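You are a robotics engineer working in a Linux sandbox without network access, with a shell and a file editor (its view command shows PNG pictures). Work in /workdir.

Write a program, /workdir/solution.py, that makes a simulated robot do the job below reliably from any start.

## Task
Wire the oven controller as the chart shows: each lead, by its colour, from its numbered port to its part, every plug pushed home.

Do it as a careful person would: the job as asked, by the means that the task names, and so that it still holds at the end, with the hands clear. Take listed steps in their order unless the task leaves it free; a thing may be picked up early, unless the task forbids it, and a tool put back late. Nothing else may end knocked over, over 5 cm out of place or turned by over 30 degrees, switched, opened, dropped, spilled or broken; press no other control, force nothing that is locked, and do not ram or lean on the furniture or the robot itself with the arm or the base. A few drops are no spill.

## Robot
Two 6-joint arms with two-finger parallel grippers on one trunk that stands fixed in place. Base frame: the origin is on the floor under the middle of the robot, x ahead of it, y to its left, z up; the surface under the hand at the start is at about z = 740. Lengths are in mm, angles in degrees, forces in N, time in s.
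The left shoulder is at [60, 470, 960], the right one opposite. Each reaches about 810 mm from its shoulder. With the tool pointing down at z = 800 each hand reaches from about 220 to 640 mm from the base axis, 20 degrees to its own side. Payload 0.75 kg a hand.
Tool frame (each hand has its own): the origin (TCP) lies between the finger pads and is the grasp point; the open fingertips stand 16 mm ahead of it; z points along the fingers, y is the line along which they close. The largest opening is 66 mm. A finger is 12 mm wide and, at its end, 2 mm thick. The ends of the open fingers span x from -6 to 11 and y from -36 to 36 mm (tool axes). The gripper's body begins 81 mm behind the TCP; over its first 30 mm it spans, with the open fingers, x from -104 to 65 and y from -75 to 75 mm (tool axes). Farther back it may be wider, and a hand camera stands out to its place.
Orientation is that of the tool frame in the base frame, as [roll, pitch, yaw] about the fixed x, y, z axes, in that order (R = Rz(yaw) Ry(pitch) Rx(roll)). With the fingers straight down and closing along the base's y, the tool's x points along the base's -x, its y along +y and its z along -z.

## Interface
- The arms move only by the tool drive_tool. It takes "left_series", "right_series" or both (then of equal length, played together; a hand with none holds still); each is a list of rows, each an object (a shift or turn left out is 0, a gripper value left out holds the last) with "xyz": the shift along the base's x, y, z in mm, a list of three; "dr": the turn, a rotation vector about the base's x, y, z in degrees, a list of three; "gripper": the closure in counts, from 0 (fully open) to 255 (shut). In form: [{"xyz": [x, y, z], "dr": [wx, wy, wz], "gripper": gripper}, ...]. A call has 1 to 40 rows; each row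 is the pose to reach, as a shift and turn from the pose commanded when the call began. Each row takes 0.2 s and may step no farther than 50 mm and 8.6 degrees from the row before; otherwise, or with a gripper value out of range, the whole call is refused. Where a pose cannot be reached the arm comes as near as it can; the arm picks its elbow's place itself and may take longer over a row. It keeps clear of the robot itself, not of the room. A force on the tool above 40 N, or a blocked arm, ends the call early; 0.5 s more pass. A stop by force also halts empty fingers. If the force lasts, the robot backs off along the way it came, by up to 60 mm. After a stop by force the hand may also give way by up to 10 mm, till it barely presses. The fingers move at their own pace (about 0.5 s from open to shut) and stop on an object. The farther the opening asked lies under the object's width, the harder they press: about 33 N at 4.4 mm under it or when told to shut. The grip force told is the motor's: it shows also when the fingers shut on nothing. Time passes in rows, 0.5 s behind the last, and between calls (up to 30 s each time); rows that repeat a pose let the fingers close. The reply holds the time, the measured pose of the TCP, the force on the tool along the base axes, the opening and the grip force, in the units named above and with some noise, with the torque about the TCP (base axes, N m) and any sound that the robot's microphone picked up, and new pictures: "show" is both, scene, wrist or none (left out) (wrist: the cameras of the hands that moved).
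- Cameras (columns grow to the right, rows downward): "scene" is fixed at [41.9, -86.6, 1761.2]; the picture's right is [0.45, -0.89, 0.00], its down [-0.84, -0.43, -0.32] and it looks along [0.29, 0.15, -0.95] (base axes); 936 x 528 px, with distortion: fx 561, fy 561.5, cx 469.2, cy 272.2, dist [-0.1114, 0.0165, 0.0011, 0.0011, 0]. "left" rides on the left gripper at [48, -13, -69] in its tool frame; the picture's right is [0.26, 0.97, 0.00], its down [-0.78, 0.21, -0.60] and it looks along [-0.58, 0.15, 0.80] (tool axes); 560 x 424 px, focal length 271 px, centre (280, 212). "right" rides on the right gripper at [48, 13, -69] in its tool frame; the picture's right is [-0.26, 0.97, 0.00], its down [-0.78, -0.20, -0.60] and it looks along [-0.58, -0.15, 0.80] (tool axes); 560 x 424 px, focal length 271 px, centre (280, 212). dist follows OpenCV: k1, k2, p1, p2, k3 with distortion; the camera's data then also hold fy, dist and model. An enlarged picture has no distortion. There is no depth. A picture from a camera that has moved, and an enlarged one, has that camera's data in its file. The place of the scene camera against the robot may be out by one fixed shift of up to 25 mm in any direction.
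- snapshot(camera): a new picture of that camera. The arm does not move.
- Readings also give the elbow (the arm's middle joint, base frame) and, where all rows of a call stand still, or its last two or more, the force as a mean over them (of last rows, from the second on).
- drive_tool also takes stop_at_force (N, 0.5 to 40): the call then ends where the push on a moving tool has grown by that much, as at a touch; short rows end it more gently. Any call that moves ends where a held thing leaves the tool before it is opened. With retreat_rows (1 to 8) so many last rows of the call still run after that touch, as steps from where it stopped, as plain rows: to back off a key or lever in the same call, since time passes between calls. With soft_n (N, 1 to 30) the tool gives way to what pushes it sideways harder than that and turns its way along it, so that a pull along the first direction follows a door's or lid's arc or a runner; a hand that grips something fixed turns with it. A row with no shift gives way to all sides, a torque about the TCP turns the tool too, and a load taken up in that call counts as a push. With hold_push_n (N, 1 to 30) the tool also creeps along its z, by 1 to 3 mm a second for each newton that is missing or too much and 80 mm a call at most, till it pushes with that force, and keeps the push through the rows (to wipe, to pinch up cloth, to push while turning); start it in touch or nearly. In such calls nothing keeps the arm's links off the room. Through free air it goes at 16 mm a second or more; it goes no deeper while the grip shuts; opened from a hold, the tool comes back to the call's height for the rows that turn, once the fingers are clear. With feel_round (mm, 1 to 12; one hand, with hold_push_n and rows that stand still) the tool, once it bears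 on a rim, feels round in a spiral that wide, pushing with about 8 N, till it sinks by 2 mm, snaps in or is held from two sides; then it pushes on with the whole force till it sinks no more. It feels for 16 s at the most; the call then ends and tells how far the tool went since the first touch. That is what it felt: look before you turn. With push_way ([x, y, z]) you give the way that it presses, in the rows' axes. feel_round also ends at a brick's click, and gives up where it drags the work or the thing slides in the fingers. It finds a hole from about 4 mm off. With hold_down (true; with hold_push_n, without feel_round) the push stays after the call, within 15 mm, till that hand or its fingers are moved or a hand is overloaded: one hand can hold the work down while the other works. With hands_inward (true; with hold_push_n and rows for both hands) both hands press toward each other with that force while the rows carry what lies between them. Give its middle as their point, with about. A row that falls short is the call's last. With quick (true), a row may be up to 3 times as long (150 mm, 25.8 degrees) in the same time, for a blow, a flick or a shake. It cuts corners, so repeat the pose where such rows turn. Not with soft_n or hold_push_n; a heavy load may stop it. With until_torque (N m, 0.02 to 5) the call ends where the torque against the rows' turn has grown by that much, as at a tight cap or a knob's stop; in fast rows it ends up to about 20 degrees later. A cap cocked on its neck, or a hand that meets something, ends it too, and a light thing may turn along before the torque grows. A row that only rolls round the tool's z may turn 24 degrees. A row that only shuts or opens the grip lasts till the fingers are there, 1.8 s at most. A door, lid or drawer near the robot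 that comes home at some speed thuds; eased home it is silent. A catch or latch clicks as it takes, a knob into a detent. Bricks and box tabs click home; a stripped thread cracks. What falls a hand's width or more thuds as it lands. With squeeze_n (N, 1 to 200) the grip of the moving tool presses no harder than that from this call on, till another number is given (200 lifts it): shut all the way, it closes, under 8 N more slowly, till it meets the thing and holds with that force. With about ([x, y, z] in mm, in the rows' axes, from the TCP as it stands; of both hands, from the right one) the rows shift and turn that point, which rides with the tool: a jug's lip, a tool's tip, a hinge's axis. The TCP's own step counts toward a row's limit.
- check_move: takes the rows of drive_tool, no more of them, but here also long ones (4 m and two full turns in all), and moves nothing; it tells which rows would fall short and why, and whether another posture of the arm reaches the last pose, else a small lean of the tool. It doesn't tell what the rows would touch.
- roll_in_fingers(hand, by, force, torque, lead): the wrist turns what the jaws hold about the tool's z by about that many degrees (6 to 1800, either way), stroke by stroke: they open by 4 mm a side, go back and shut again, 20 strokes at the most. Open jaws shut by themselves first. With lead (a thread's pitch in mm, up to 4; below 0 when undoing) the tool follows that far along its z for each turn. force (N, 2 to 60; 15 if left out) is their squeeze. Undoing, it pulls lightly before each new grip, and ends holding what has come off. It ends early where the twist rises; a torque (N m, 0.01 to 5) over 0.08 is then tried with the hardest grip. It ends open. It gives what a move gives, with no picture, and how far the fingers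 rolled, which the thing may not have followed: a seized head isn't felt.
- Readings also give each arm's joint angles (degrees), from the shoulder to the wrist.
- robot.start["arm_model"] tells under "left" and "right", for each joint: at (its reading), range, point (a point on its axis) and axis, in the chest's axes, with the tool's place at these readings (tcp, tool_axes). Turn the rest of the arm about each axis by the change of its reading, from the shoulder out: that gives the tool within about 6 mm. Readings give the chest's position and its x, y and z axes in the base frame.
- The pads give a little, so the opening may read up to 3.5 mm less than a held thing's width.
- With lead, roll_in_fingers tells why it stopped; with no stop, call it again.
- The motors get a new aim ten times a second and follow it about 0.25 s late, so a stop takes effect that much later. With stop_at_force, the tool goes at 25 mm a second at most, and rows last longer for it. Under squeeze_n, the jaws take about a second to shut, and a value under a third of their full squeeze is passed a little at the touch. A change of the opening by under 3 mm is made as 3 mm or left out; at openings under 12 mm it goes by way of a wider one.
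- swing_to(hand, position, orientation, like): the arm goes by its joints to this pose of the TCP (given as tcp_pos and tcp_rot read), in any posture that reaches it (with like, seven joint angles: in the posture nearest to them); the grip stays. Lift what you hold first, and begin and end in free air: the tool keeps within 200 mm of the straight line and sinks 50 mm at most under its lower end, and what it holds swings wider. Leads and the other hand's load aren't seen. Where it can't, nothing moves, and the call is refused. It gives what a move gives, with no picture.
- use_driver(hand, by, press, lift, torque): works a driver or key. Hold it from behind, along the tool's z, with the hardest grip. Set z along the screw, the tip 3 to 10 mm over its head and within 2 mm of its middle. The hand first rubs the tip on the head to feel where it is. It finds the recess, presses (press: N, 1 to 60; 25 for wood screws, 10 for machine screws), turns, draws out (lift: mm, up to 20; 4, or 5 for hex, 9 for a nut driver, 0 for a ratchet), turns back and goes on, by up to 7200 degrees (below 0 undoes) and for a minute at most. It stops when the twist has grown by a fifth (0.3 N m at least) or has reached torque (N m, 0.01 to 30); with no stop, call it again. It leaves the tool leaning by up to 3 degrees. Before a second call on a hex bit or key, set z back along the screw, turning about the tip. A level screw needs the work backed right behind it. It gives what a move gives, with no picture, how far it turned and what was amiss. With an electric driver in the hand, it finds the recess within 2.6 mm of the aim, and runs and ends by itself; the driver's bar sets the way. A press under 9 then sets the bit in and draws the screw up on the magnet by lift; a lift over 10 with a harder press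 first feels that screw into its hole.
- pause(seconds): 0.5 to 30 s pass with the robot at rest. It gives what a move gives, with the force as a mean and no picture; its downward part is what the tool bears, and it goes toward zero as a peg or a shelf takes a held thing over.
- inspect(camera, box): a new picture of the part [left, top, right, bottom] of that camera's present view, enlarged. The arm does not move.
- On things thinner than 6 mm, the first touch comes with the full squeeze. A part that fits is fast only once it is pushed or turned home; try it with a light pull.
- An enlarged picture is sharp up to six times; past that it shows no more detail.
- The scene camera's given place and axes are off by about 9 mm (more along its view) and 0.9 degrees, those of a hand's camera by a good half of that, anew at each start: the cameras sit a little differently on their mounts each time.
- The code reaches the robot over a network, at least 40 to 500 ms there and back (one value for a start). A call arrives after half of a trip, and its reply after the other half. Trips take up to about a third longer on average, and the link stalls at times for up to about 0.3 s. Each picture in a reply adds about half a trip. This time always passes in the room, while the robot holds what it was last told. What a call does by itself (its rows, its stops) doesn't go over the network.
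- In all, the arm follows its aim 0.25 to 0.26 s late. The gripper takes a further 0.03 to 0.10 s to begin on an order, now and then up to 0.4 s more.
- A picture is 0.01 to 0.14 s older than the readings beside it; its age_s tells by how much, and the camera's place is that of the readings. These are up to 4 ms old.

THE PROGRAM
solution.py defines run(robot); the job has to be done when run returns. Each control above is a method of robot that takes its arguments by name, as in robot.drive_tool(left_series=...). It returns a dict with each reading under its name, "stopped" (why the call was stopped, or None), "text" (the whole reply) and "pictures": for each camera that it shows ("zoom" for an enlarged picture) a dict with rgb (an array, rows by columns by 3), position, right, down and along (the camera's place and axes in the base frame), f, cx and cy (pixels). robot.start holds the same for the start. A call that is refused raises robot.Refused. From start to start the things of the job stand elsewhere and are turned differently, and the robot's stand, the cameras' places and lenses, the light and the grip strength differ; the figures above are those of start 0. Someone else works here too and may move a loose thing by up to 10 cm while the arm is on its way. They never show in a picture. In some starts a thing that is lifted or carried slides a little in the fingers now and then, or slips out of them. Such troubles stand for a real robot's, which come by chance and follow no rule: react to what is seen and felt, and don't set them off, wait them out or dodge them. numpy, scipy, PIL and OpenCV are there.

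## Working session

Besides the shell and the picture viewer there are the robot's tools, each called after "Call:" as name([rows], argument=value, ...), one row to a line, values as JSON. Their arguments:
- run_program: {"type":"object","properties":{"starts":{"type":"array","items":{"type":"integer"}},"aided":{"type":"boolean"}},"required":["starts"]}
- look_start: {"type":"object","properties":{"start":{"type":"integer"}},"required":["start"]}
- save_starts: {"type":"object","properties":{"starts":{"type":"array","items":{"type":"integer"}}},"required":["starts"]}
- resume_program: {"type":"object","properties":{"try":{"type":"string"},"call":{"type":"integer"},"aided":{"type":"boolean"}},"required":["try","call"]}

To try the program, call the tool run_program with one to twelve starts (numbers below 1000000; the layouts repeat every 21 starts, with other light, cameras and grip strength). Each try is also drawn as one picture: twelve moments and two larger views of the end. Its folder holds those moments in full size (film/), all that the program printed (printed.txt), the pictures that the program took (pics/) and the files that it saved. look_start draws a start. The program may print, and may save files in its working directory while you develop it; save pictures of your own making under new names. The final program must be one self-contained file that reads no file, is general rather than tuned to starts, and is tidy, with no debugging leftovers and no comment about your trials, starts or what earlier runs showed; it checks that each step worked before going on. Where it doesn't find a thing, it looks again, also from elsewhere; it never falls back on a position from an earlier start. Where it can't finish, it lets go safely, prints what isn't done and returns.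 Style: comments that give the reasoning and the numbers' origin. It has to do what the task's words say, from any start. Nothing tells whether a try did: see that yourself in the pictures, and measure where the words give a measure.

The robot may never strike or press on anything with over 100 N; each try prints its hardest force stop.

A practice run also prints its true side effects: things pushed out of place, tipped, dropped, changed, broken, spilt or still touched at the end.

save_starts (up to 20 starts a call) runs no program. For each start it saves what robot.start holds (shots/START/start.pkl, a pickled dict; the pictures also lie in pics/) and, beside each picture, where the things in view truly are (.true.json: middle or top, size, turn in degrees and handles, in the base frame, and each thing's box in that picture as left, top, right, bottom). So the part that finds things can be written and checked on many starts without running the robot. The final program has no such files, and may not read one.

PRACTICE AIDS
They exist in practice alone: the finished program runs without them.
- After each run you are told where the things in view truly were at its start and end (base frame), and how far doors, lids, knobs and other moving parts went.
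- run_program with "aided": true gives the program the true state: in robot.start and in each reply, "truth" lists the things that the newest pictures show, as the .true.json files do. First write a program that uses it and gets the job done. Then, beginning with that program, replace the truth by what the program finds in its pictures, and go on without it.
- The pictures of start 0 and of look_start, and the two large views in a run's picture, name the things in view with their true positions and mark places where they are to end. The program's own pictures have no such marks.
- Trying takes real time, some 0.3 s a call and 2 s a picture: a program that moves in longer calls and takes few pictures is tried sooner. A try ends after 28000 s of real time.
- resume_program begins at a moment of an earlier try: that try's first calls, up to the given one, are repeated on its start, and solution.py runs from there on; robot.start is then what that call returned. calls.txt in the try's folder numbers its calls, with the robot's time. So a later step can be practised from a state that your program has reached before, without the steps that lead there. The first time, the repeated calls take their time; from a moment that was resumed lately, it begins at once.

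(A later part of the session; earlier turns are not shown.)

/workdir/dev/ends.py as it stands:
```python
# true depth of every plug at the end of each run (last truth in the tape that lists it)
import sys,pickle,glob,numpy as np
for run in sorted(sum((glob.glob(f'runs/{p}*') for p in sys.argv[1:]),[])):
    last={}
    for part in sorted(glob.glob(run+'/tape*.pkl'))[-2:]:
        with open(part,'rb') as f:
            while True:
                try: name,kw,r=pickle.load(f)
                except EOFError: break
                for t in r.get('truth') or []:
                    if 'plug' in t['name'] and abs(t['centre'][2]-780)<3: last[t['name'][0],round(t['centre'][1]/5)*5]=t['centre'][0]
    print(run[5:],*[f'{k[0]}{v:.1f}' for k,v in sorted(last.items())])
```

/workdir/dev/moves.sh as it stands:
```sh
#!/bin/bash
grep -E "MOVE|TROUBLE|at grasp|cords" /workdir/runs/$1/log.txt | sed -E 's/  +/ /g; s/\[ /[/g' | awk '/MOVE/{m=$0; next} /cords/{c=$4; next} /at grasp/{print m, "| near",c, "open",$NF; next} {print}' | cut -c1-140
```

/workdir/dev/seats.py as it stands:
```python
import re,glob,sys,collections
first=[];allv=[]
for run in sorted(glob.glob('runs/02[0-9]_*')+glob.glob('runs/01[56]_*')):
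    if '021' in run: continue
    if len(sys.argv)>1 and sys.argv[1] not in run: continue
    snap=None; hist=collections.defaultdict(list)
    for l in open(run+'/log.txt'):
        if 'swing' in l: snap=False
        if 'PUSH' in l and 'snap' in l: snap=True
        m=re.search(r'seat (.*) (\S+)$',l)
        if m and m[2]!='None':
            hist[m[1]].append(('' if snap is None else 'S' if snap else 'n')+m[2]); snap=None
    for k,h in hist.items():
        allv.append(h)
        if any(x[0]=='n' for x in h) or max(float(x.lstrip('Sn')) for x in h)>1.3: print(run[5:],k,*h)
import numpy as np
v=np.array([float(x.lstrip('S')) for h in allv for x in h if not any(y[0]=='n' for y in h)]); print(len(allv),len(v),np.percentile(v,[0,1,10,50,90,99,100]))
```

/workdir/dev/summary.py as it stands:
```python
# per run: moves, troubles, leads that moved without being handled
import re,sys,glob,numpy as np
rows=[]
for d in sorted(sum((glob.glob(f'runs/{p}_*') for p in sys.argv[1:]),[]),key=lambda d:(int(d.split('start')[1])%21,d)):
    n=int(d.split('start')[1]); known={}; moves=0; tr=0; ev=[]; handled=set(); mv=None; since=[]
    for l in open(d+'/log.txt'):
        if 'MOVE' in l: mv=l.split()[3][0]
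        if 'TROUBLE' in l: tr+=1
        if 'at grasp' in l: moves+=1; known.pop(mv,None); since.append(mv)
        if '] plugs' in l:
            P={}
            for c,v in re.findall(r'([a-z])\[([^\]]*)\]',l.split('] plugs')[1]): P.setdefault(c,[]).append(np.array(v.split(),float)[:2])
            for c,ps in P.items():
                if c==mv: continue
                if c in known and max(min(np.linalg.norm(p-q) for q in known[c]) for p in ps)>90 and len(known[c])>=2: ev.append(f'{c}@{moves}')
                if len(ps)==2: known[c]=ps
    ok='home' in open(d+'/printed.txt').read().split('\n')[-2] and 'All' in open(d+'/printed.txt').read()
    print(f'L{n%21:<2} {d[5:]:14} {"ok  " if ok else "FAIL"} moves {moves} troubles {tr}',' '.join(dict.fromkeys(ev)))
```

Call:
run_program(starts=[127,128,133,134,138,140,143,145,144,129,130,132], aided=true)

```text
start 127: the program ran to its end; ended at 1699 s after 1156 calls; force stops 0; side effects: none; picture: runs/028_start127/film.png
truly, at the start (base frame, mm): red lead middle [347.0, 306.0, 743.0]; red plug middle [445.0, 388.0, 747.0], turned -60.0 degrees; red plug middle [473.0, 346.0, 747.0], turned -67.0 degrees; white lead middle [313.0, 191.0, 744.0]; white plug middle [437.0, 204.0, 747.0], turned -99.0 degrees; white plug middle [448.0, 150.0, 747.0], turned -96.0 degrees; blue lead middle [334.0, 25.0, 743.0]; blue plug middle [462.0, 54.0, 747.0], turned -88.0 degrees; blue plug middle [463.0, 3.0, 747.0], turned -88.0 degrees; yellow lead middle [320.0, -137.0, 744.0]; yellow plug middle [430.0, -63.0, 747.0], turned -67.0 degrees; yellow plug middle [450.0, -110.0, 747.0], turned -67.0 degrees; green lead middle [340.0, -228.0, 744.0]; green plug middle [470.0, -238.0, 747.0],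 turned -107.0 degrees; green plug middle [455.0, -288.0, 747.0], turned -107.0 degrees; wiring chart middle [803.0, 213.0, 873.0], turned -86.0 degrees
truly, at the end (base frame, mm): red lead middle [432.0, -29.0, 757.0]; red plug middle [541.0, 120.0, 780.0], turned -90.0 degrees; red plug middle [541.0, -180.0, 780.0], turned -90.0 degrees; white lead middle [458.0, -116.0, 770.0]; white plug middle [541.0, -275.0, 780.0], turned -90.0 degrees; white plug middle [541.0, 40.0, 780.0], turned -89.0 degrees; blue lead middle [428.0, 60.0, 755.0]; blue plug middle [541.0, 200.0, 780.0], turned -90.0 degrees; blue plug middle [541.0, -75.0, 780.0], turned -90.0 degrees; yellow lead middle [417.0, 190.0, 757.0]; yellow plug middle [541.0, 305.0, 780.0], turned -90.0 degrees; yellow plug middle [541.0, 80.0, 780.0], turned -90.0 degrees; green lead middle [425.0, 293.0, 758.0]; green plug middle [541.0, 430.0, 780.0], turned -90.0 degrees; green plug middle [541.0, 160.0, 780.0], turned -90.0 degrees
All ten plugs are home.

start 128: the program ran to its end; ended at 1448 s after 1052 calls; force stops 0; side effects: none; picture: runs/028_start128/film.png
truly, at the start (base frame, mm): red lead middle [336.0, 285.0, 743.0]; red plug middle [442.0, 362.0, 747.0], turned -66.0 degrees; red plug middle [463.0, 315.0, 747.0], turned -66.0 degrees; white lead middle [301.0, 149.0, 743.0]; white plug middle [433.0, 143.0, 747.0], turned -104.0 degrees; white plug middle [421.0, 92.0, 747.0], turned -104.0 degrees; blue lead middle [323.0, -70.0, 743.0]; blue plug middle [444.0, -26.0, 747.0], turned -79.0 degrees; blue plug middle [455.0, -76.0, 747.0], turned -84.0 degrees; yellow lead middle [363.0, -197.0, 744.0]; yellow plug middle [495.0, -194.0, 747.0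], turned -99.0 degrees; yellow plug middle [487.0, -245.0, 747.0], turned -101.0 degrees; green lead middle [326.0, -288.0, 744.0]; green plug middle [447.0, -333.0, 747.0], turned -120.0 degrees; green plug middle [422.0, -378.0, 747.0], turned -120.0 degrees; wiring chart middle [774.0, 94.0, 873.0], turned -91.0 degrees
truly, at the end (base frame, mm): red lead middle [432.0, -128.0, 758.0]; red plug middle [541.0, 20.0, 780.0], turned -90.0 degrees; red plug middle [541.0, -280.0, 780.0], turned -90.0 degrees; white lead middle [434.0, -216.0, 757.0]; white plug middle [541.0, -60.0, 780.0], turned -90.0 degrees; blue lead middle [429.0, -36.0, 758.0]; blue plug middle [541.0, -175.0, 780.0], turned 90.0 degrees; blue plug middle [541.0, 100.0, 780.0], turned 90.0 degrees; yellow lead middle [418.0, 88.0, 756.0]; yellow plug middle [541.0, 205.0, 780.0], turned -90.0 degrees; yellow plug middle [541.0, -20.0, 780.0], turned -90.0 degrees; green lead middle [425.0, 192.0, 758.0]; green plug middle [541.0, 330.0, 780.0], turned -90.0 degrees; green plug middle [541.0, 60.0, 780.0], turned -90.0 degrees
All ten plugs are home.

start 133: the program ran to its end; ended at 1676 s after 1257 calls; force stops 9, the hardest at 48 N; side effects: none; picture: runs/028_start133/film.png
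truly, at the start (base frame, mm): red lead middle [317.0, 230.0, 743.0]; red plug middle [413.0, 319.0, 747.0], turned -58.0 degrees; red plug middle [440.0, 275.0, 747.0], turned -58.0 degrees; white lead middle [299.0, 86.0, 744.0]; white plug middle [402.0, 170.0, 747.0], turned -62.0 degrees; white plug middle [426.0, 124.0, 747.0], turned -61.0 degrees; blue lead middle [264.0, 104.0, 744.0]; blue plug middle [390.0, 57.0, 747.0], turned -121.0 degrees; blue plug middle [357.0, 19.0, 747.0], turned -121.0 degrees; yellow lead middle [322.0, -140.0, 743.0]; yellow plug middle [451.0, -169.0, 747.0], turned -114.0 degrees; yellow plug middle [430.0, -216.0, 747.0], turned -114.0 degrees; green lead middle [293.0, -333.0, 743.0]; green plug middle [414.0, -285.0, 747.0], turned -80.0 degrees; green plug middle [423.0, -336.0, 747.0], turned -80.0 degrees
truly, at the end (base frame, mm): red lead middle [382.0, -129.0, 757.0]; red plug middle [491.0, 20.0, 780.0], turned -90.0 degrees; red plug middle [491.0, -280.0, 780.0], turned -90.0 degrees; white lead middle [384.0, -215.0, 760.0]; white plug middle [491.0, -375.0, 780.0], turned 90.0 degrees; white plug middle [491.0, -60.0, 780.0], turned 90.0 degrees; blue lead middle [379.0, -37.0, 758.0]; blue plug middle [491.0, -175.0, 780.0], turned 90.0 degrees; blue plug middle [491.0, 100.0, 780.0], turned 90.0 degrees; yellow lead middle [368.0, 86.0, 756.0]; yellow plug middle [491.0, 205.0, 780.0], turned -90.0 degrees; yellow plug middle [491.0, -20.0, 780.0], turned -90.0 degrees; green lead middle [376.0, 194.0, 758.0]; green plug middle [491.0, 330.0, 780.0], turned -90.0 degrees; green plug middle [491.0, 60.0, 780.0], turned -90.0 degrees
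Trying again: the plug in port 3 does not go home
Trying again: the fingers closed to 15.8 mm, not on the white barrel
All ten plugs are home.

start 134: the program ran to its end; ended at 1415 s after 1040 calls; force stops 0; side effects: none; picture: runs/028_start134/film.png
truly, at the start (base frame, mm): red lead middle [282.0, 313.0, 742.0]; red plug middle [412.0, 324.0, 747.0], turned -97.0 degrees; red plug middle [406.0, 272.0, 747.0], turned -97.0 degrees; white lead middle [366.0, 175.0, 743.0]; white plug middle [493.0, 137.0, 747.0], turned -118.0 degrees; white plug middle [468.0, 91.0, 747.0], turned -118.0 degrees; blue lead middle [337.0, -44.0, 743.0]; blue plug middle [449.0, 24.0, 747.0], turned -70.0 degrees; blue plug middle [466.0, -25.0, 747.0], turned -70.0 degrees; yellow lead middle [360.0, -188.0, 743.0]; yellow plug middle [486.0, -147.0, 747.0], turned -83.0 degrees; yellow plug middle [493.0, -197.0, 747.0], turned -88.0 degrees; green lead middle [379.0, -246.0, 744.0]; green plug middle [509.0, -251.0, 747.0], turned -103.0 degrees; green plug middle [497.0, -302.0, 747.0], turned -102.0 degrees
truly, at the end (base frame, mm): red lead middle [432.0, -130.0, 757.0]; red plug middle [541.0, -280.0, 780.0], turned -90.0 degrees; white lead middle [451.0, -215.0, 770.0]; white plug middle [541.0, -375.0, 780.0], turned -90.0 degrees; blue lead middle [428.0, -38.0, 755.0]; blue plug middle [541.0, -175.0, 780.0], turned -90.0 degrees; yellow lead middle [418.0, 89.0, 756.0]; green lead middle [425.0, 192.0, 757.0]; green plug middle [541.0, 330.0, 780.0], turned -90.0 degrees
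All ten plugs are home.

start 138: the program ran to its end; ended at 1832 s after 1271 calls; force stops 2, the hardest at 40 N; side effects: none; picture: runs/028_start138/film.png
truly, at the start (base frame, mm): red lead middle [256.0, 330.0, 743.0]; red plug middle [380.0, 371.0, 747.0], turned -83.0 degrees; red plug middle [386.0, 319.0, 747.0], turned -83.0 degrees; white lead middle [291.0, 125.0, 743.0]; white plug middle [422.0, 139.0, 747.0], turned -95.0 degrees; white plug middle [418.0, 88.0, 747.0], turned -95.0 degrees; blue lead middle [288.0, -129.0, 745.0]; blue plug middle [393.0, -45.0, 747.0], turned -64.0 degrees; blue plug middle [412.0, -99.0, 747.0], turned -63.0 degrees; yellow lead middle [315.0, -217.0, 743.0]; yellow plug middle [449.0, -186.0, 747.0], turned -89.0 degrees; yellow plug middle [441.0, -239.0, 747.0], turned -85.0 degrees; green lead middle [315.0, -259.0, 745.0]; green plug middle [438.0, -303.0, 747.0], turned -122.0 degrees; green plug middle [409.0, -347.0, 747.0], turned -122.0 degrees
truly, at the end (base frame, mm): red lead middle [382.0, -127.0, 758.0]; red plug middle [491.0, 20.0, 780.0], turned -90.0 degrees; red plug middle [491.0, -280.0, 780.0], turned -90.0 degrees; white lead middle [384.0, -217.0, 756.0]; white plug middle [491.0, -60.0, 780.0], turned -90.0 degrees; white plug middle [491.0, -375.0, 780.0], turned -90.0 degrees; blue lead middle [381.0, -41.0, 756.0]; blue plug middle [491.0, 100.0, 780.0], turned -90.0 degrees; blue plug middle [491.0, -175.0, 780.0], turned -90.0 degrees; yellow lead middle [369.0, 91.0, 757.0]; yellow plug middle [491.0, -20.0, 780.0], turned 90.0 degrees; yellow plug middle [491.0, 205.0, 780.0], turned 90.0 degrees; green lead middle [376.0, 192.0, 758.0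]; green plug middle [491.0, 330.0, 780.0], turned -90.0 degrees; green plug middle [491.0, 60.0, 780.0], turned -90.0 degrees
All ten plugs are home.

start 140: the program ran to its end; ended at 1361 s after 1054 calls; force stops 0; side effects: none; picture: runs/028_start140/film.png
truly, at the start (base frame, mm): red lead middle [323.0, 191.0, 743.0]; red plug middle [420.0, 277.0, 747.0], turned -62.0 degrees; red plug middle [448.0, 230.0, 747.0], turned -65.0 degrees; white lead middle [356.0, 173.0, 744.0]; white plug middle [496.0, 175.0, 747.0], turned -104.0 degrees; white plug middle [469.0, 115.0, 747.0], turned -100.0 degrees; blue lead middle [298.0, 5.0, 743.0]; blue plug middle [427.0, 18.0, 747.0], turned -96.0 degrees; blue plug middle [422.0, -33.0, 747.0], turned -96.0 degrees; yellow lead middle [325.0, -199.0, 743.0]; yellow plug middle [440.0, -133.0, 747.0], turned -71.0 degrees; yellow plug middle [456.0, -181.0, 747.0], turned -71.0 degrees; green lead middle [361.0, -278.0, 744.0]; green plug middle [492.0, -280.0, 747.0], turned -102.0 degrees; green plug middle [481.0, -331.0, 747.0], turned -102.0 degrees
truly, at the end (base frame, mm): red lead middle [432.0, -127.0, 759.0]; red plug middle [541.0, 20.0, 780.0], turned -90.0 degrees; red plug middle [541.0, -280.0, 780.0], turned -90.0 degrees; white lead middle [434.0, -217.0, 756.0]; white plug middle [541.0, -60.0, 780.0], turned -90.0 degrees; white plug middle [541.0, -375.0, 780.0], turned -90.0 degrees; blue lead middle [428.0, -36.0, 755.0]; blue plug middle [541.0, 100.0, 780.0], turned -90.0 degrees; blue plug middle [541.0, -175.0, 780.0], turned -90.0 degrees; yellow lead middle [418.0, 87.0, 755.0]; yellow plug middle [541.0, -20.0, 780.0], turned -90.0 degrees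; green lead middle [426.0, 193.0, 758.0]; green plug middle [541.0, 330.0, 780.0], turned -90.0 degrees; green plug middle [541.0, 60.0, 780.0], turned -90.0 degrees
All ten plugs are home.

start 143: the program ran to its end; ended at 1564 s after 1143 calls; force stops 0; side effects: none; picture: runs/028_start143/film.png
truly, at the start (base frame, mm): red lead middle [318.0, 220.0, 743.0]; red plug middle [427.0, 291.0, 747.0], turned -68.0 degrees; red plug middle [446.0, 243.0, 747.0], turned -68.0 degrees; white lead middle [283.0, 164.0, 744.0]; white plug middle [416.0, 154.0, 747.0], turned -104.0 degrees; white plug middle [401.0, 104.0, 747.0], turned -106.0 degrees; blue lead middle [310.0, -101.0, 743.0]; blue plug middle [400.0, -12.0, 747.0], turned -59.0 degrees; blue plug middle [434.0, -52.0, 747.0], turned -58.0 degrees; yellow lead middle [322.0, -119.0, 744.0]; yellow plug middle [460.0, -137.0, 747.0], turned -101.0 degrees; yellow plug middle [430.0, -191.0, 747.0], turned -115.0 degrees; green lead middle [314.0, -390.0, 743.0]; green plug middle [414.0, -306.0, 747.0], turned -61.0 degrees; green plug middle [439.0, -352.0, 747.0], turned -61.0 degrees
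truly, at the end (base frame, mm): red lead middle [383.0, -127.0, 755.0]; red plug middle [491.0, 20.0, 780.0], turned -90.0 degrees; red plug middle [491.0, -280.0, 780.0], turned -90.0 degrees; white lead middle [382.0, -208.0, 781.0]; white plug middle [491.0, -375.0, 780.0], turned 90.0 degrees; white plug middle [491.0, -60.0, 780.0], turned 90.0 degrees; blue lead middle [397.0, -52.0, 767.0]; blue plug middle [491.0, -175.0, 780.0], turned -90.0 degrees; blue plug middle [491.0, 100.0, 780.0], turned -90.0 degrees; yellow lead middle [367.0, 93.0, 755.0]; yellow plug middle [491.0, 205.0, 780.0], turned -90.0 degrees; yellow plug middle [491.0, -20.0, 780.0], turned -90.0 degrees; green lead middle [376.0, 192.0, 758.0]; green plug middle [491.0, 330.0, 780.0], turned -89.0 degrees; green plug middle [491.0, 60.0, 780.0], turned -90.0 degrees
All ten plugs are home.

start 145: the program ran to its end; ended at 1446 s after 1118 calls; force stops 1, the hardest at 40 N; side effects: none; picture: runs/028_start145/film.png
truly, at the start (base frame, mm): red lead middle [259.0, 356.0, 741.0]; red plug middle [387.0, 380.0, 747.0], turned -91.0 degrees; red plug middle [386.0, 330.0, 747.0], turned -91.0 degrees; white lead middle [333.0, 173.0, 744.0]; white plug middle [460.0, 210.0, 747.0], turned -86.0 degrees; white plug middle [465.0, 158.0, 747.0], turned -85.0 degrees; blue lead middle [372.0, 76.0, 743.0]; blue plug middle [501.0, 96.0, 747.0], turned -94.0 degrees; blue plug middle [499.0, 44.0, 747.0], turned -92.0 degrees; yellow lead middle [301.0, -115.0, 744.0]; yellow plug middle [396.0, -24.0, 747.0], turned -55.0 degrees; yellow plug middle [426.0, -66.0, 747.0], turned -55.0 degrees; green lead middle [305.0, -199.0, 744.0]; green plug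 middle [435.0, -206.0, 747.0], turned -105.0 degrees; green plug middle [423.0, -257.0, 747.0], turned -104.0 degrees
truly, at the end (base frame, mm): red lead middle [432.0, -26.0, 761.0]; red plug middle [541.0, 120.0, 780.0], turned -90.0 degrees; red plug middle [541.0, -180.0, 780.0], turned -90.0 degrees; white lead middle [434.0, -115.0, 757.0]; white plug middle [541.0, 40.0, 780.0], turned -90.0 degrees; white plug middle [541.0, -275.0, 780.0], turned -90.0 degrees; blue lead middle [431.0, 71.0, 757.0]; blue plug middle [541.0, -75.0, 780.0], turned 90.0 degrees; blue plug middle [541.0, 200.0, 780.0], turned 90.0 degrees; yellow lead middle [418.0, 192.0, 759.0]; yellow plug middle [541.0, 80.0, 780.0], turned 90.0 degrees; yellow plug middle [541.0, 305.0, 780.0], turned 90.0 degrees; green lead middle [432.0, 284.0, 759.0]; green plug middle [541.0, 430.0, 780.0], turned -90.0 degrees; green plug middle [541.0, 160.0, 780.0], turned -90.0 degrees
All ten plugs are home.

start 144: the program ran to its end; ended at 1431 s after 1043 calls; force stops 1, the hardest at 40 N; side effects: none; picture: runs/028_start144/film.png
truly, at the start (base frame, mm): red lead middle [314.0, 342.0, 743.0]; red plug middle [427.0, 408.0, 747.0], turned -71.0 degrees; red plug middle [443.0, 359.0, 747.0], turned -71.0 degrees; white lead middle [359.0, 185.0, 743.0]; white plug middle [467.0, 262.0, 747.0], turned -66.0 degrees; white plug middle [488.0, 215.0, 747.0], turned -66.0 degrees; blue lead middle [350.0, 15.0, 744.0]; blue plug middle [425.0, 111.0, 747.0], turned -54.0 degrees; blue plug middle [486.0, 65.0, 747.0], turned -61.0 degrees; yellow lead middle [337.0, -17.0, 743.0]; yellow plug middle [464.0, -56.0, 747.0], turned -119.0 degrees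; yellow plug middle [439.0, -102.0, 747.0], turned -118.0 degrees; green lead middle [298.0, -261.0, 743.0]; green plug middle [427.0, -279.0, 747.0], turned -109.0 degrees; green plug middle [410.0, -328.0, 747.0], turned -109.0 degrees
truly, at the end (base frame, mm): red lead middle [432.0, -78.0, 758.0]; red plug middle [541.0, 70.0, 780.0], turned -90.0 degrees; white lead middle [434.0, -166.0, 757.0]; white plug middle [541.0, -10.0, 780.0], turned -90.0 degrees; white plug middle [541.0, -325.0, 780.0], turned -90.0 degrees; blue lead middle [429.0, 12.0, 757.0]; blue plug middle [541.0, 150.0, 780.0], turned 90.0 degrees; yellow lead middle [417.0, 141.0, 756.0]; yellow plug middle [541.0, 255.0, 780.0], turned -90.0 degrees; yellow plug middle [541.0, 30.0, 780.0], turned -90.0 degrees; green lead middle [426.0, 242.0, 758.0]; green plug middle [541.0, 380.0, 780.0], turned -90.0 degrees; green plug middle [541.0, 110.0, 780.0], turned -90.0 degrees
All ten plugs are home.

start 129: the program ran to its end; ended at 1604 s after 1155 calls; force stops 7, the hardest at 55 N; side effects: none; picture: runs/028_start129/film.png
truly, at the start (base frame, mm): red lead middle [323.0, 383.0, 743.0]; red plug middle [453.0, 390.0, 747.0], turned -98.0 degrees; red plug middle [446.0, 339.0, 747.0], turned -98.0 degrees; white lead middle [321.0, 132.0, 743.0]; white plug middle [423.0, 207.0, 747.0], turned -62.0 degrees; white plug middle [452.0, 171.0, 747.0], turned -67.0 degrees; blue lead middle [281.0, 3.0, 743.0]; blue plug middle [407.0, -4.0, 747.0], turned -106.0 degrees; blue plug middle [402.0, -57.0, 747.0], turned -106.0 degrees; yellow lead middle [323.0, -122.0, 743.0]; yellow plug middle [454.0, -144.0, 747.0], turned -111.0 degrees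; yellow plug middle [435.0, -192.0, 747.0], turned -111.0 degrees; green lead middle [306.0, -307.0, 743.0]; green plug middle [436.0, -307.0, 747.0], turned -102.0 degrees; green plug middle [426.0, -358.0, 747.0], turned -102.0 degrees
truly, at the end (base frame, mm): red lead middle [382.0, -127.0, 759.0]; red plug middle [491.0, 20.0, 780.0], turned -90.0 degrees; red plug middle [491.0, -280.0, 780.0], turned -90.0 degrees; white lead middle [384.0, -216.0, 756.0]; white plug middle [491.0, -60.0, 780.0], turned -90.0 degrees; white plug middle [491.0, -375.0, 780.0], turned -90.0 degrees; blue lead middle [378.0, -36.0, 755.0]; blue plug middle [491.0, 100.0, 780.0], turned -90.0 degrees; blue plug middle [491.0, -175.0, 780.0], turned -90.0 degrees; yellow lead middle [368.0, 91.0, 756.0]; yellow plug middle [491.0, 205.0, 780.0], turned -90.0 degrees; yellow plug middle [491.0, -20.0, 780.0], turned -90.0 degrees; green lead middle [376.0, 190.0, 757.0]; green plug middle [491.0, 330.0, 780.0], turned -90.0 degrees; green plug middle [491.0, 60.0, 780.0], turned -90.0 degrees
Trying again: the plug in port 4 does not go home
All ten plugs are home.

start 130: the program ran to its end; ended at 1346 s after 1015 calls; force stops 0; side effects: none; picture: runs/028_start130/film.png
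truly, at the start (base frame, mm): red lead middle [340.0, 336.0, 743.0]; red plug middle [461.0, 287.0, 747.0], turned -124.0 degrees; red plug middle [433.0, 244.0, 747.0], turned -124.0 degrees; white lead middle [293.0, 125.0, 743.0]; white plug middle [424.0, 108.0, 747.0], turned -108.0 degrees; white plug middle [408.0, 59.0, 747.0], turned -108.0 degrees; blue lead middle [298.0, -126.0, 743.0]; blue plug middle [399.0, -45.0, 747.0], turned -62.0 degrees; blue plug middle [424.0, -90.0, 747.0], turned -61.0 degrees; yellow lead middle [291.0, -230.0, 744.0]; yellow plug middle [419.0, -185.0, 747.0], turned -84.0 degrees; yellow plug middle [421.0, -243.0, 747.0], turned -82.0 degrees; green lead middle [325.0, -363.0, 743.0]; green plug middle [448.0, -316.0, 747.0], turned -78.0 degrees; green plug middle [454.0, -369.0, 747.0], turned -83.0 degrees
truly, at the end (base frame, mm): red lead middle [382.0, -128.0, 758.0]; red plug middle [491.0, -280.0, 780.0], turned -90.0 degrees; white lead middle [384.0, -216.0, 756.0]; white plug middle [491.0, -375.0, 780.0], turned -90.0 degrees; blue plug middle [491.0, -175.0, 780.0], turned 90.0 degrees; yellow lead middle [368.0, 89.0, 756.0]; green lead middle [376.0, 191.0, 758.0]; green plug middle [491.0, 330.0, 780.0], turned -90.0 degrees
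All ten plugs are home.

start 132: the program ran to its end; ended at 1378 s after 1055 calls; force stops 0; side effects: none; picture: runs/028_start132/film.png
truly, at the start (base frame, mm): red lead middle [337.0, 392.0, 743.0]; red plug middle [457.0, 341.0, 747.0], turned -125.0 degrees; red plug middle [428.0, 298.0, 747.0], turned -125.0 degrees; white lead middle [330.0, 144.0, 743.0]; white plug middle [461.0, 161.0, 747.0], turned -94.0 degrees; white plug middle [458.0, 109.0, 747.0], turned -94.0 degrees; blue lead middle [268.0, -43.0, 743.0]; blue plug middle [388.0, 8.0, 747.0], turned -78.0 degrees; blue plug middle [399.0, -43.0, 747.0], turned -79.0 degrees; yellow lead middle [281.0, -162.0, 743.0]; yellow plug middle [412.0, -111.0, 747.0], turned -72.0 degrees; yellow plug middle [407.0, -165.0, 747.0], turned -84.0 degrees; green lead middle [344.0, -306.0, 743.0]; green plug middle [465.0, -354.0, 747.0], turned -123.0 degrees; green plug middle [439.0, -395.0, 747.0], turned -122.0 degrees; wiring chart middle [754.0, 77.0, 873.0], turned -83.0 degrees
truly, at the end (base frame, mm): red lead middle [382.0, -132.0, 758.0]; red plug middle [491.0, 20.0, 780.0], turned -90.0 degrees; red plug middle [491.0, -280.0, 780.0], turned -90.0 degrees; white lead middle [398.0, -214.0, 770.0]; white plug middle [491.0, -375.0, 780.0], turned -90.0 degrees; white plug middle [491.0, -60.0, 780.0], turned -90.0 degrees; blue lead middle [378.0, -36.0, 756.0]; blue plug middle [491.0, 100.0, 780.0], turned -90.0 degrees; blue plug middle [491.0, -175.0, 780.0], turned -90.0 degrees; yellow lead middle [368.0, 88.0, 756.0]; yellow plug middle [491.0, 205.0, 780.0], turned -90.0 degrees; yellow plug middle [491.0, -20.0, 780.0], turned -90.0 degrees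; green lead middle [376.0, 192.0, 758.0]; green plug middle [491.0, 330.0, 780.0], turned -90.0 degrees; green plug middle [491.0, 60.0, 780.0], turned -90.0 degrees
All ten plugs are home.
```

```bash
cd /workdir; python3 dev/summary.py 028; python3 dev/seats.py 028; python3 dev/ends.py 028 | sed -E 's/ [a-z](491|541)\.0//g'; for r in 133 129; do echo == $r; dev/moves.sh 028_start$r | grep -B4 -A4 "go home"; done
```

```text
L1  028_start127   ok   moves 30 troubles 0 
L2  028_start128   ok   moves 29 troubles 0 
L3  028_start129   ok   moves 29 troubles 1 
L4  028_start130   ok   moves 29 troubles 0 
L6  028_start132   ok   moves 28 troubles 0 
L7  028_start133   ok   moves 32 troubles 2 
L8  028_start134   ok   moves 29 troubles 0 
L12 028_start138   ok   moves 29 troubles 0 b@1 b@4
L14 028_start140   ok   moves 29 troubles 0 
L17 028_start143   ok   moves 32 troubles 0 
L18 028_start144   ok   moves 27 troubles 0 
L19 028_start145   ok   moves 28 troubles 0 y@1
028_start129 port 4 n9.84 n10.2 n10.09 n9.88 n9.06 S0.07 -0.06
028_start133 port 3 n9.84 n10.89 n10.65 n10.73 n9.2 n9.1 n0.86 1.63 S0.1
028_start138 port 3 n10.13 n10.89 S0.24 -0.06
028_start145 port 5 n11.03 S-0.46 -0.01
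120 232 [-0.94   -0.7769 -0.488  -0.13    0.239   0.5669  0.84  ]
028_start127 y317.0
028_start128
028_start129 g261.0
028_start130
028_start132
028_start133 w348.0
028_start134 g540.0
028_start138 g437.0 r362.0
028_start140 g265.0
028_start143 g252.0
028_start144 g322.0
028_start145 g485.0 r297.0
== 133
[314 424s] MOVE blue [-134.4 73.95 70.92] left (20, 0) port 1 1.71 None  | near False open 12.5
[365 490s] MOVE red [-62.5 250.16 30.87] left (25, 0) [-112. 12. 0.] 2.28 None HOIST 132.0 | near False open 12.5
[425 577s] MOVE red [-110.73 12.83 1.65] right (30, 0) [-112. -108. 0.] 7.97 None  | near False open 12.5
[441 603s] MOVE red [-141.72 136.34 53.57] left (30, 0) port 3 4.95 None  | near False open 12.5
[538 725s] TROUBLE the plug in port 3 does not go home
[541 732s] MOVE red [-115.3 -104.03 -22.17] right (20, 0) FAISCA 4.79 None  | near False open 12.5
[584 788s] MOVE red [-100.66 -22.88 59.05] right (25, 0) port 3 3.38 None  | near False open 12.5
[669 894s] MOVE yellow [-139.34 -430.14 18.84] right (0, 0) [-192. -252. 0.] 15.81 None  | near False open 12.5
[684 916s] MOVE yellow [-112.21 -507.42 -41.85] right (0, 0) [-152. -324. -25.] 13.08 None  | near False open 12.5
== 129
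[401 571s] MOVE yellow [-129.55 -305.43 25.14] right (8, 0) [-112. -36. -25.] 12.43 None  | near False open 12.6
[420 600s] MOVE yellow [-114.8 -336.54 -64.71] right (8, 0) [-112. -108. 0.] 8.62 None  | near False open 12.6
[436 629s] MOVE yellow [-112.12 -36.28 28.04] left (25, 0) SONDA 6.06 None  | near False open 12.8
[477 683s] MOVE yellow [-105.85 -96.14 -58.53] right (30, 0) port 4 2.93 None  | near False open 12.4
[578 814s] TROUBLE the plug in port 4 does not go home
[581 822s] MOVE yellow [-120.88 -27.72 -58.88] left (25, 0) port 4 3.57 None  | near False open 12.6
[651 914s] MOVE white [-228.86 250.61 12.26] left (0, -180) [-212. -36. 0.] 14.68 None  | near False open 12.6
[666 942s] MOVE white [-125.71 258.27 48.19] left (0, 0) [-152. 84. 25.] 11.33 None  | near False open 12.4
[683 973s] MOVE white [-217.57 -34.75 -37.15] right (15, 180) [-112. -228. 0.] 9.21 None  | near False open 12.6
```

```bash
cd /workdir; show(){ awk -v a=$2 -v b=$3 '{n=substr($1,2)+0; if(n>=a&&n<=b)print}' runs/$1/log.txt | grep -E "PUSH|seat|swing|entry|picture|barrel|PULL|force" | sed -E 's/  +/ /g; s/\[ /[/g' | cut -c1-170; }; show 028_start129 477 545; cat dev/pics.py
```

```text
[477 683s] picture right 271
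[479 688s] picture right 271
[486 699s] picture right 716
[486 699s] barrel yellow [-1.18 -0.2 -0.86] [-0.34 0.06 0.45 -0.48 0.11] 57 0.73
[486 699s] barrel yellow [0 0 0] [-1.49 0.05 0.24 -0.48 -0.74] 56 0.72
[486 699s] entry port 4 0.65 7
[488 700s] picture right 271
[488 700s] swing (0.25, 0) 22.48
[492 705s] PUSH 0.0 [1.56 -0.17 -0.52] 0 None [-11. -16. 2.9]
[493 706s] PUSH 0.1 [4.4 0.39 0.09] 0 None [-10.6 -14.3 2.7]
[494 707s] PUSH 0.29 [6.72 0.26 0.29] 0 None [-10.9 -14.4 3.6]
[495 708s] PUSH 1.1 [9.44 0.43 0.38] 0 None [-10.8 -12.1 3.7]
[496 710s] PUSH 1.44 [10.15 0.61 0.18] 0 None [-14.5 -14.7 6.2]
[497 711s] PUSH 4.2 [11.44 0.18 0.27] 0 None [-4.9 2.4 4.4]
[498 712s] PUSH 6.24 [13.91 -0.26 0.26] 0 None [-5.8 2.3 2.6]
[499 713s] PUSH 6.88 [17.16 0.02 0.17] 0 None [-7.7 0.3 6.1]
[500 714s] PUSH 6.58 [18.09 0.32 -0.05] 0 None [-10.1 1.2 7.8]
[501 715s] PUSH 9.06 [18.27 0.54 -0.25] 0 None [-9.4 5.9 9. ]
[502 716s] PUSH 12.45 [18.36 0.65 -0.25] 0 None [-20.3 -5.1 9. ]
[503 717s] PUSH 15.94 [18.45 0.73 -0.25] 0 None [-24.5 -4.4 7.4]
[504 718s] PUSH 19.43 [19.73 0.8 -0.35] 0 None [-19.1 4. 6.2]
[505 719s] PUSH 21.5 [19.83 0.9 -0.35] 0 None [-26.5 -0.7 7. ]
[506 720s] PUSH 24.97 [20.03 1.01 -0.35] 0 None [-30.4 -5.6 5.4]
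[507 721s] PUSH 28.34 [20.42 1.24 -0.34] 0 None [-33.3 -2.9 6.4]
[508 722s] PUSH 31.47 [20.72 1.36 -0.34] 0 None [-36.4 -7.1 6. ]
[509 724s] send right 2 [-29.03 -41.14 51.21] q [53. 48. 74. -31. 38. 79.] lag [-6.11 -0.67 -1.68 -2.94 -1.01 -0.39] F [-5.1 -8.4 1.8] 12.6 stopped in row 2 (right hand):
[509 724s] PUSH 34.71 [20.35 0.75 -0.24] 0 None [-5.1 -8.4 1.8]
[513 729s] picture right 271
[513 729s] barrel yellow [-6.01 0.17 0.77] [0.17 0.06 -0.24 -0.09 0.47] 72 0.97
[513 729s] barrel yellow [0 0 0] [-5.49 0.25 -0.45 -0.16 0.87] 70 1.0
[513 729s] seat port 4 9.84
[515 733s] picture right 271
[516 734s] swing (0.25, 0) 21.96
[521 740s] PUSH 0.0 [15.9 -0.8 -3.51] 0 None [-10.2 -9.9 5.1]
[522 741s] PUSH 4.79 [17.98 -0.5 -3.3 ] 0 None [-10. -4.8 4.4]
[523 742s] PUSH 7.09 [18.17 -0.29 -3.6 ] 0 None [-18.6 -10. 5.7]
[524 743s] PUSH 11.67 [18.55 0.63 -3.8 ] 0 None [-23.8 -10. 5.5]
[525 744s] PUSH 16.01 [18.61 0.8 -3.92] 0 None [-19.4 2.3 7.4]
[526 746s] send right 2 [-44.77 -40.9 47.59] q [51. 49. 68. -9. 47. 60.] lag [-3.84 -0.72 -1.22 -2.78 -0.99 0.21] F [-3.7 -5.2 -0.8] 8.2 stopped in row 2 (right hand): th
[526 746s] PUSH 20.73 [18.02 0.78 -4.02] 0 None [-3.7 -5.2 -0.8]
[530 751s] picture right 271
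[530 751s] barrel yellow [-6.31 0.21 0.09] [0.11 0.11 -0.16 0.11 0.91] 74 1.0
[530 751s] barrel yellow [0 0 0] [-5.76 0.33 -0.4 -0.21 0.94] 70 1.0
[530 751s] seat port 4 10.2
[532 755s] picture right 271
[533 756s] swing (0.25, 0) 21.96
[538 762s] PUSH 0.0 [17.43 0.54 -2.02] 0 None [-4.4 -0.7 5.9]
[539 763s] PUSH 6.27 [17.9 0.75 -2.33] 0 None [-15.2 -4.7 10.1]
[540 764s] PUSH 14.1 [18.27 1.15 -2.24] 0 None [-17.4 1.9 8.1]
[541 765s] PUSH 22.05 [18.56 1.58 -2.53] 0 None [-28.4 -1.2 9.7]
[542 766s] PUSH 30.11 [18.86 1.5 -2.93] 0 None [-35.7 -4.3 9.8]
[543 767s] send right 3 [-45.22 -40.8 47.99] q [51. 49. 68. -9. 46. 60.] lag [-7.03 -1.2 -2.02 -3.88 -2.73 0.02] F [-6.9 -7.8 1.8] 7.7 stopped in row 2 (right hand): the 
[543 767s] PUSH 38.15 [17.59 0.87 -3.63] 0 None [-6.9 -7.8 1.8]
# pics.py run cols scale call... : montage of tape pictures (nearest picture at or after the call), hand pictures turned upright
import sys,pickle,cv2,numpy as np; sys.path.insert(0,'.'); from lib0 import stream
T=stream(sys.argv[1]+'/tape.pkl'); cols,sc=int(sys.argv[2]),float(sys.argv[3]); ims=[]
for n in map(int,sys.argv[4:]):
    while not T[n][2]['pictures']: n+=1
    k,p=next(iter(T[n][2]['pictures'].items())); im=cv2.imdecode(p['rgb'],1)[...,::-1]
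    if k!='scene': im=im[::-1,::-1]
    im=cv2.resize(np.ascontiguousarray(im),(int(560*sc),int(560*sc*im.shape[0]/im.shape[1])),interpolation=cv2.INTER_CUBIC if sc*560>im.shape[1] else cv2.INTER_AREA)
    cv2.putText(im,f'{n} {k}',(5,15),0,.5,(0,255,255),1); ims.append(im)
H=max(i.shape[0] for i in ims);W=ims[0].shape[1]; M=np.zeros(((len(ims)+cols-1)//cols*H,cols*W,3),np.uint8)
for k,i in enumerate(ims): M[k//cols*H:k//cols*H+i.shape[0],k%cols*W:k%cols*W+W]=i
cv2.imwrite('tmp/m.png',M)
```

```bash
cd /workdir; show(){ awk -v a=$2 -v b=$3 '{n=substr($1,2)+0; if(n>=a&&n<=b)print}' runs/$1/log.txt | grep -E "PUSH|seat|swing|entry|PULL" | sed -E 's/  +/ /g; s/\[ /[/g' | cut -c1-100; }; show 028_start129 546 650 | grep -vE "PUSH [0-6]\.[0-9]* \[[0-9]\." ; echo; echo; show 028_start133 441 668 | grep -vE "PUSH [0-9](\.[0-9]*)? \[([0-9]|1[0-6])\."
```

```text
[547 772s] seat port 4 10.09
[550 778s] swing (0.25, 0) 21.96
[555 783s] PUSH 0.0 [17.75 1.34 -0.82] 0 None [-7.5 -1.3 10.9]
[556 784s] PUSH 11.25 [18.2 1.76 -1.04] 0 None [-19.2 -1.7 12.3]
[557 785s] PUSH 22.7 [18.58 2.51 -1.83] 0 None [-33.6 -5.4 13.7]
[558 787s] PUSH 34.24 [17.48 2.86 -1.72] 0 None [-4.8 -5.4 1.2]
[562 792s] seat port 4 9.88
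[567 799s] PULL 0 16.07 12.8 [18.7 19.4 -5.6]
[568 800s] PULL 4 6.05 12.8 [11.2 10.4 -3.9]
[591 836s] entry port 4 1.93 -14
[593 837s] swing (-0.25, 0) 22.22
[597 842s] PUSH 0.0 [-0.26 0.03 -0.82] 0 None [-11.7 16.5 4.5]
[599 844s] PUSH 0 [7.42 -0.13 0.2 ] 0 None [-13.7 17.5 3.4]
[600 845s] PUSH 0 [10.61 -0.16 0.18] 0 None [-15. 20.1 4.5]
[601 846s] PUSH 0 [11.83 -0.05 0.12] 0 None [-1.7 -2.1 6.5]
[602 847s] PUSH 2.14 [12.58 -0.32 -0.21] 0 None [-5.5 1.7 8.7]
[603 848s] PUSH 4.84 [13.06 -0.56 -0.72] 0 None [-7.7 0.5 7.6]
[604 849s] PUSH 7.86 [16.24 0.14 -0.8 ] 0 None [-6.4 0.6 4.4]
[605 850s] PUSH 7.65 [18.56 -0.21 -1.12] 0 None [-6.3 -5.5 7.7]
[606 851s] PUSH 8.47 [18.9 -0.42 -1.45] 0 None [-10. -3.1 11.3]
[607 852s] PUSH 11.65 [18.94 -0.39 -1.5 ] 0 None [-21.8 8.8 10.6]
[608 854s] PUSH 15.21 [18.95 -0.39 -1.49] 0 None [-24.3 6.2 9.3]
[609 855s] PUSH 18.8 [18.93 -0.18 -1.51] 0 None [-24.5 4. 9.4]
[610 856s] PUSH 22.43 [19.12 -0.32 -1.6 ] 0 None [-24.2 -0.4 10. ]
[611 857s] PUSH 25.79 [19.22 -0.32 -1.6 ] 0 None [-25.5 -3. 10. ]
[612 858s] PUSH 29.27 [19.32 -0.44 -1.6 ] 0 None [-33.9 5.3 10.1]
[613 859s] PUSH 32.76 [22.31 -0.3 -1.1 ] 0 None [-31. 0.7 5.3]
[614 860s] PUSH 32.77 [23.45 -0.66 -1.55] 0 None [7.3 -11.5 2.4]
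[618 866s] seat port 4 9.06
[622 875s] swing (0.25, 0) 21.96
[627 881s] PUSH 0.0 [16.78 -0.42 -5.48] 0 None [-8.6 -8.5 4. ]
[628 882s] PUSH 4.27 [17.27 0.94 -5.35] 0 None [-11.8 -7.1 4. ]
[629 883s] PUSH 8.48 [17.47 1.14 -5.25] 0 None [-22.3 -13.3 3.9]
[630 884s] PUSH 13.04 [17.75 1.34 -5.26] 0 None [-23.2 -6.3 3.5]
[631 885s] PUSH 17.49 [17.83 1.54 -5.27] 0 None [-22.7 -2.9 4. ]
[632 886s] PUSH 22.2 [18.14 1.76 -5.26] 0 None [-29.9 -5.1 4.9]
[633 887s] PUSH 26.63 [22.92 1.39 -4.66] 0 None [-23.7 3.1 -0.5]
[634 888s] PUSH 25.69 [24.98 2.4 -4.76] 0 None [-20.2 6.4 5. ]
[635 890s] PUSH 28.03 [28.62 1.84 -4.57] 0 snap [-33.2 -6.7 2.3]
[640 896s] seat port 4 0.07


[451 618s] entry port 3 0.62 -7
[453 620s] swing (-0.25, 0) 22.67
[465 632s] PUSH 8.74 [18.35 0.95 0.15] 0 None [-11.3 1.6 6.1]
[466 634s] PUSH 8.91 [19.09 0.51 0.04] 0 None [-13.2 1.7 7.3]
[467 634s] PUSH 11.63 [19.68 0.47 -0.29] 0 None [-18.7 5.1 9.6]
[468 636s] PUSH 14.52 [19.91 0.84 -0.7 ] 0 None [-27.1 13.1 9.7]
[469 637s] PUSH 17.84 [20.03 0.91 -0.71] 0 None [-33.8 17.6 9.1]
[470 638s] PUSH 21.3 [19.88 0.2 -0.42] 0 None [2.3 -3.9 2.3]
[474 643s] seat port 3 9.84
[477 648s] swing (-0.25, 0) 18.86
[482 653s] PUSH 0.0 [17.21 -0.65 -0.85] 0 None [-12.2 12.2 5.9]
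[483 654s] PUSH 4.68 [17.62 -0.51 -1.34] 0 None [-16. 9.8 5.7]
[484 656s] PUSH 8.98 [17.75 0. -1.34] 0 None [-19.7 8.6 5.7]
[485 656s] PUSH 13.64 [17.93 0.19 -1.53] 0 None [-24.7 9.3 8.5]
[486 658s] PUSH 18.22 [17.08 -0.79 -1.84] 0 None [4.7 -6.6 1. ]
[490 663s] seat port 3 10.89
[493 668s] swing (-0.25, 0) 18.83
[498 674s] PUSH 0.0 [17.21 -0.09 -2.1 ] 0 None [0.6 -5.4 5.6]
[499 674s] PUSH 5.58 [17.67 0.21 -2.5 ] 0 None [-9. -2.3 5.6]
[500 676s] PUSH 13.43 [18.03 0.57 -2.59] 0 None [-21.1 2.3 6.8]
[501 677s] PUSH 21.39 [17.16 -0.31 -2.99] 0 None [5.9 -7.9 0.7]
[505 682s] seat port 3 10.65
[508 687s] swing (-0.25, 0) 18.85
[513 692s] PUSH 0.0 [17.86 -1.51 -4.85] 0 None [-3.8 -3.6 11.2]
[514 693s] PUSH 9.93 [18.1 -1.16 -5.05] 0 None [-13. -7.1 11.2]
[515 695s] PUSH 21.64 [17.75 -1.47 -4.65] 0 None [1.4 -2.4 3.4]
[519 700s] seat port 3 10.73
[524 707s] PULL 0 17.42 13.0 [17.5 -18.2 -5.7]
[525 708s] PULL 4 17.14 13.0 [19.3 -11.8 -5.7]
[526 709s] PULL 8 13.33 13.0 [17.8 -11.1 -4.4]
[527 710s] PULL 12 10.41 13.0 [23.6 -10.3 -2.6]
[528 711s] PULL 16 -25.68 13.0 [7. -12.4 -2.8]
[550 745s] entry FAISCA 0.18 0
[552 746s] swing (0.5, 0.2) 15.5
[564 759s] PUSH 6.48 [18.1 -0.58 0.29] 0 None [-3.2 3.7 -0.3]
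[565 760s] PUSH 8.14 [19.68 -0.73 -0.09] 0 None [-9.5 3.5 7.5]
[566 761s] PUSH 9.84 [20.26 -1. -0.57] 0 None [-14.2 2.1 13.4]
[567 762s] PUSH 12.74 [20.06 -0.87 -0.6 ] 0 None [-20.8 -1.7 10.4]
[568 763s] PUSH 16.58 [21.31 -1.05 -0.22] 0 None [-18.7 0.9 10.5]
[569 764s] PUSH 18.68 [22.28 -0.91 -0.35] 0 None [-24. -0.6 15.5]
[570 765s] PUSH 21.12 [22.5 -1.08 -0.51] 0 None [-26. -1.1 13.2]
[571 766s] PUSH 24.46 [27.98 -1.34 0.98] 0 None [-19.2 1. 1. ]
[572 767s] PUSH 21.48 [32.69 -1.58 0.29] 0 snap [-16. 4.1 10.1]
[578 774s] seat FAISCA -0.6
[593 800s] entry port 3 2.32 14
[595 801s] swing (0.25, 0) 22.36
[599 806s] PUSH 0.0 [-0.68 0.01 0.2 ] 0 None [-9.2 -14.9 3.2]
[608 816s] PUSH 11.11 [17.68 -0.74 0.18] 0 None [-10.7 0.3 2.7]
[609 817s] PUSH 11.48 [18.48 -0.73 0.09] 0 None [-16.9 -6. 5.6]
[610 818s] PUSH 14.12 [19.29 -0.57 0.27] 0 None [-13. 5.8 5.8]
[611 819s] PUSH 16.75 [19.61 -0.65 0.27] 0 None [-22.6 -4.4 6.3]
[612 820s] PUSH 19.96 [20.96 -0.78 0.06] 0 None [-23.3 -2.1 6.3]
[613 821s] PUSH 21.95 [21.07 -0.68 0.06] 0 None [-31.2 -9.6 6.4]
[614 822s] PUSH 25.41 [20.58 0.49 -0.23] 0 None [6.8 10.2 3.5]
[618 827s] seat port 3 9.2
[622 836s] swing (-0.25, 0) 18.81
[627 842s] PUSH 0.0 [18.63 -0.46 1.51] 0 None [-11.6 9.5 11.5]
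[628 843s] PUSH 4.56 [19.03 -0.39 1.51] 0 None [-17. 11.2 12.7]
[629 844s] PUSH 8.89 [20.37 -0.35 0.69] 0 None [-14.3 3. 12. ]
[630 845s] PUSH 12.08 [22.26 -0.28 -0.02] 0 None [-19.4 4.8 10. ]
[631 846s] PUSH 14.61 [25.47 -0.14 -0.95] 0 None [-21.5 6.4 8.8]
[632 847s] PUSH 15.56 [27.75 -0.14 -1.56] 0 None [-28.1 11.2 9.8]
[633 848s] PUSH 17.62 [30.26 -0.2 -2.07] 0 None [-25.5 5.4 6.5]
[634 849s] PUSH 19.41 [32.65 -0.07 -2.48] 0 None [-30.3 7.6 9.4]
[635 850s] PUSH 21.34 [33.31 -0.94 -2.29] 0 None [6.3 -6.7 2.1]
[639 855s] seat port 3 9.1
[642 860s] swing (-0.25, 0) 18.75
[647 866s] PUSH 0.0 [19.62 0.03 1.56] 0 None [-10.5 5.4 13.1]
[648 867s] PUSH 7.93 [21.15 -0.06 0.43] 0 None [-16.4 4.7 11.8]
[649 868s] PUSH 14.49 [23.6 0.31 -0.68] 0 None [-28.3 14. 9.1]
[650 869s] PUSH 19.95 [29.25 0.68 -1.18] 0 None [-33.9 15.8 5.2]
[651 870s] PUSH 21.57 [39.29 1.02 -0.73] 0 None [-22.1 1.1 2.6]
[658 878s] seat port 3 0.86
```

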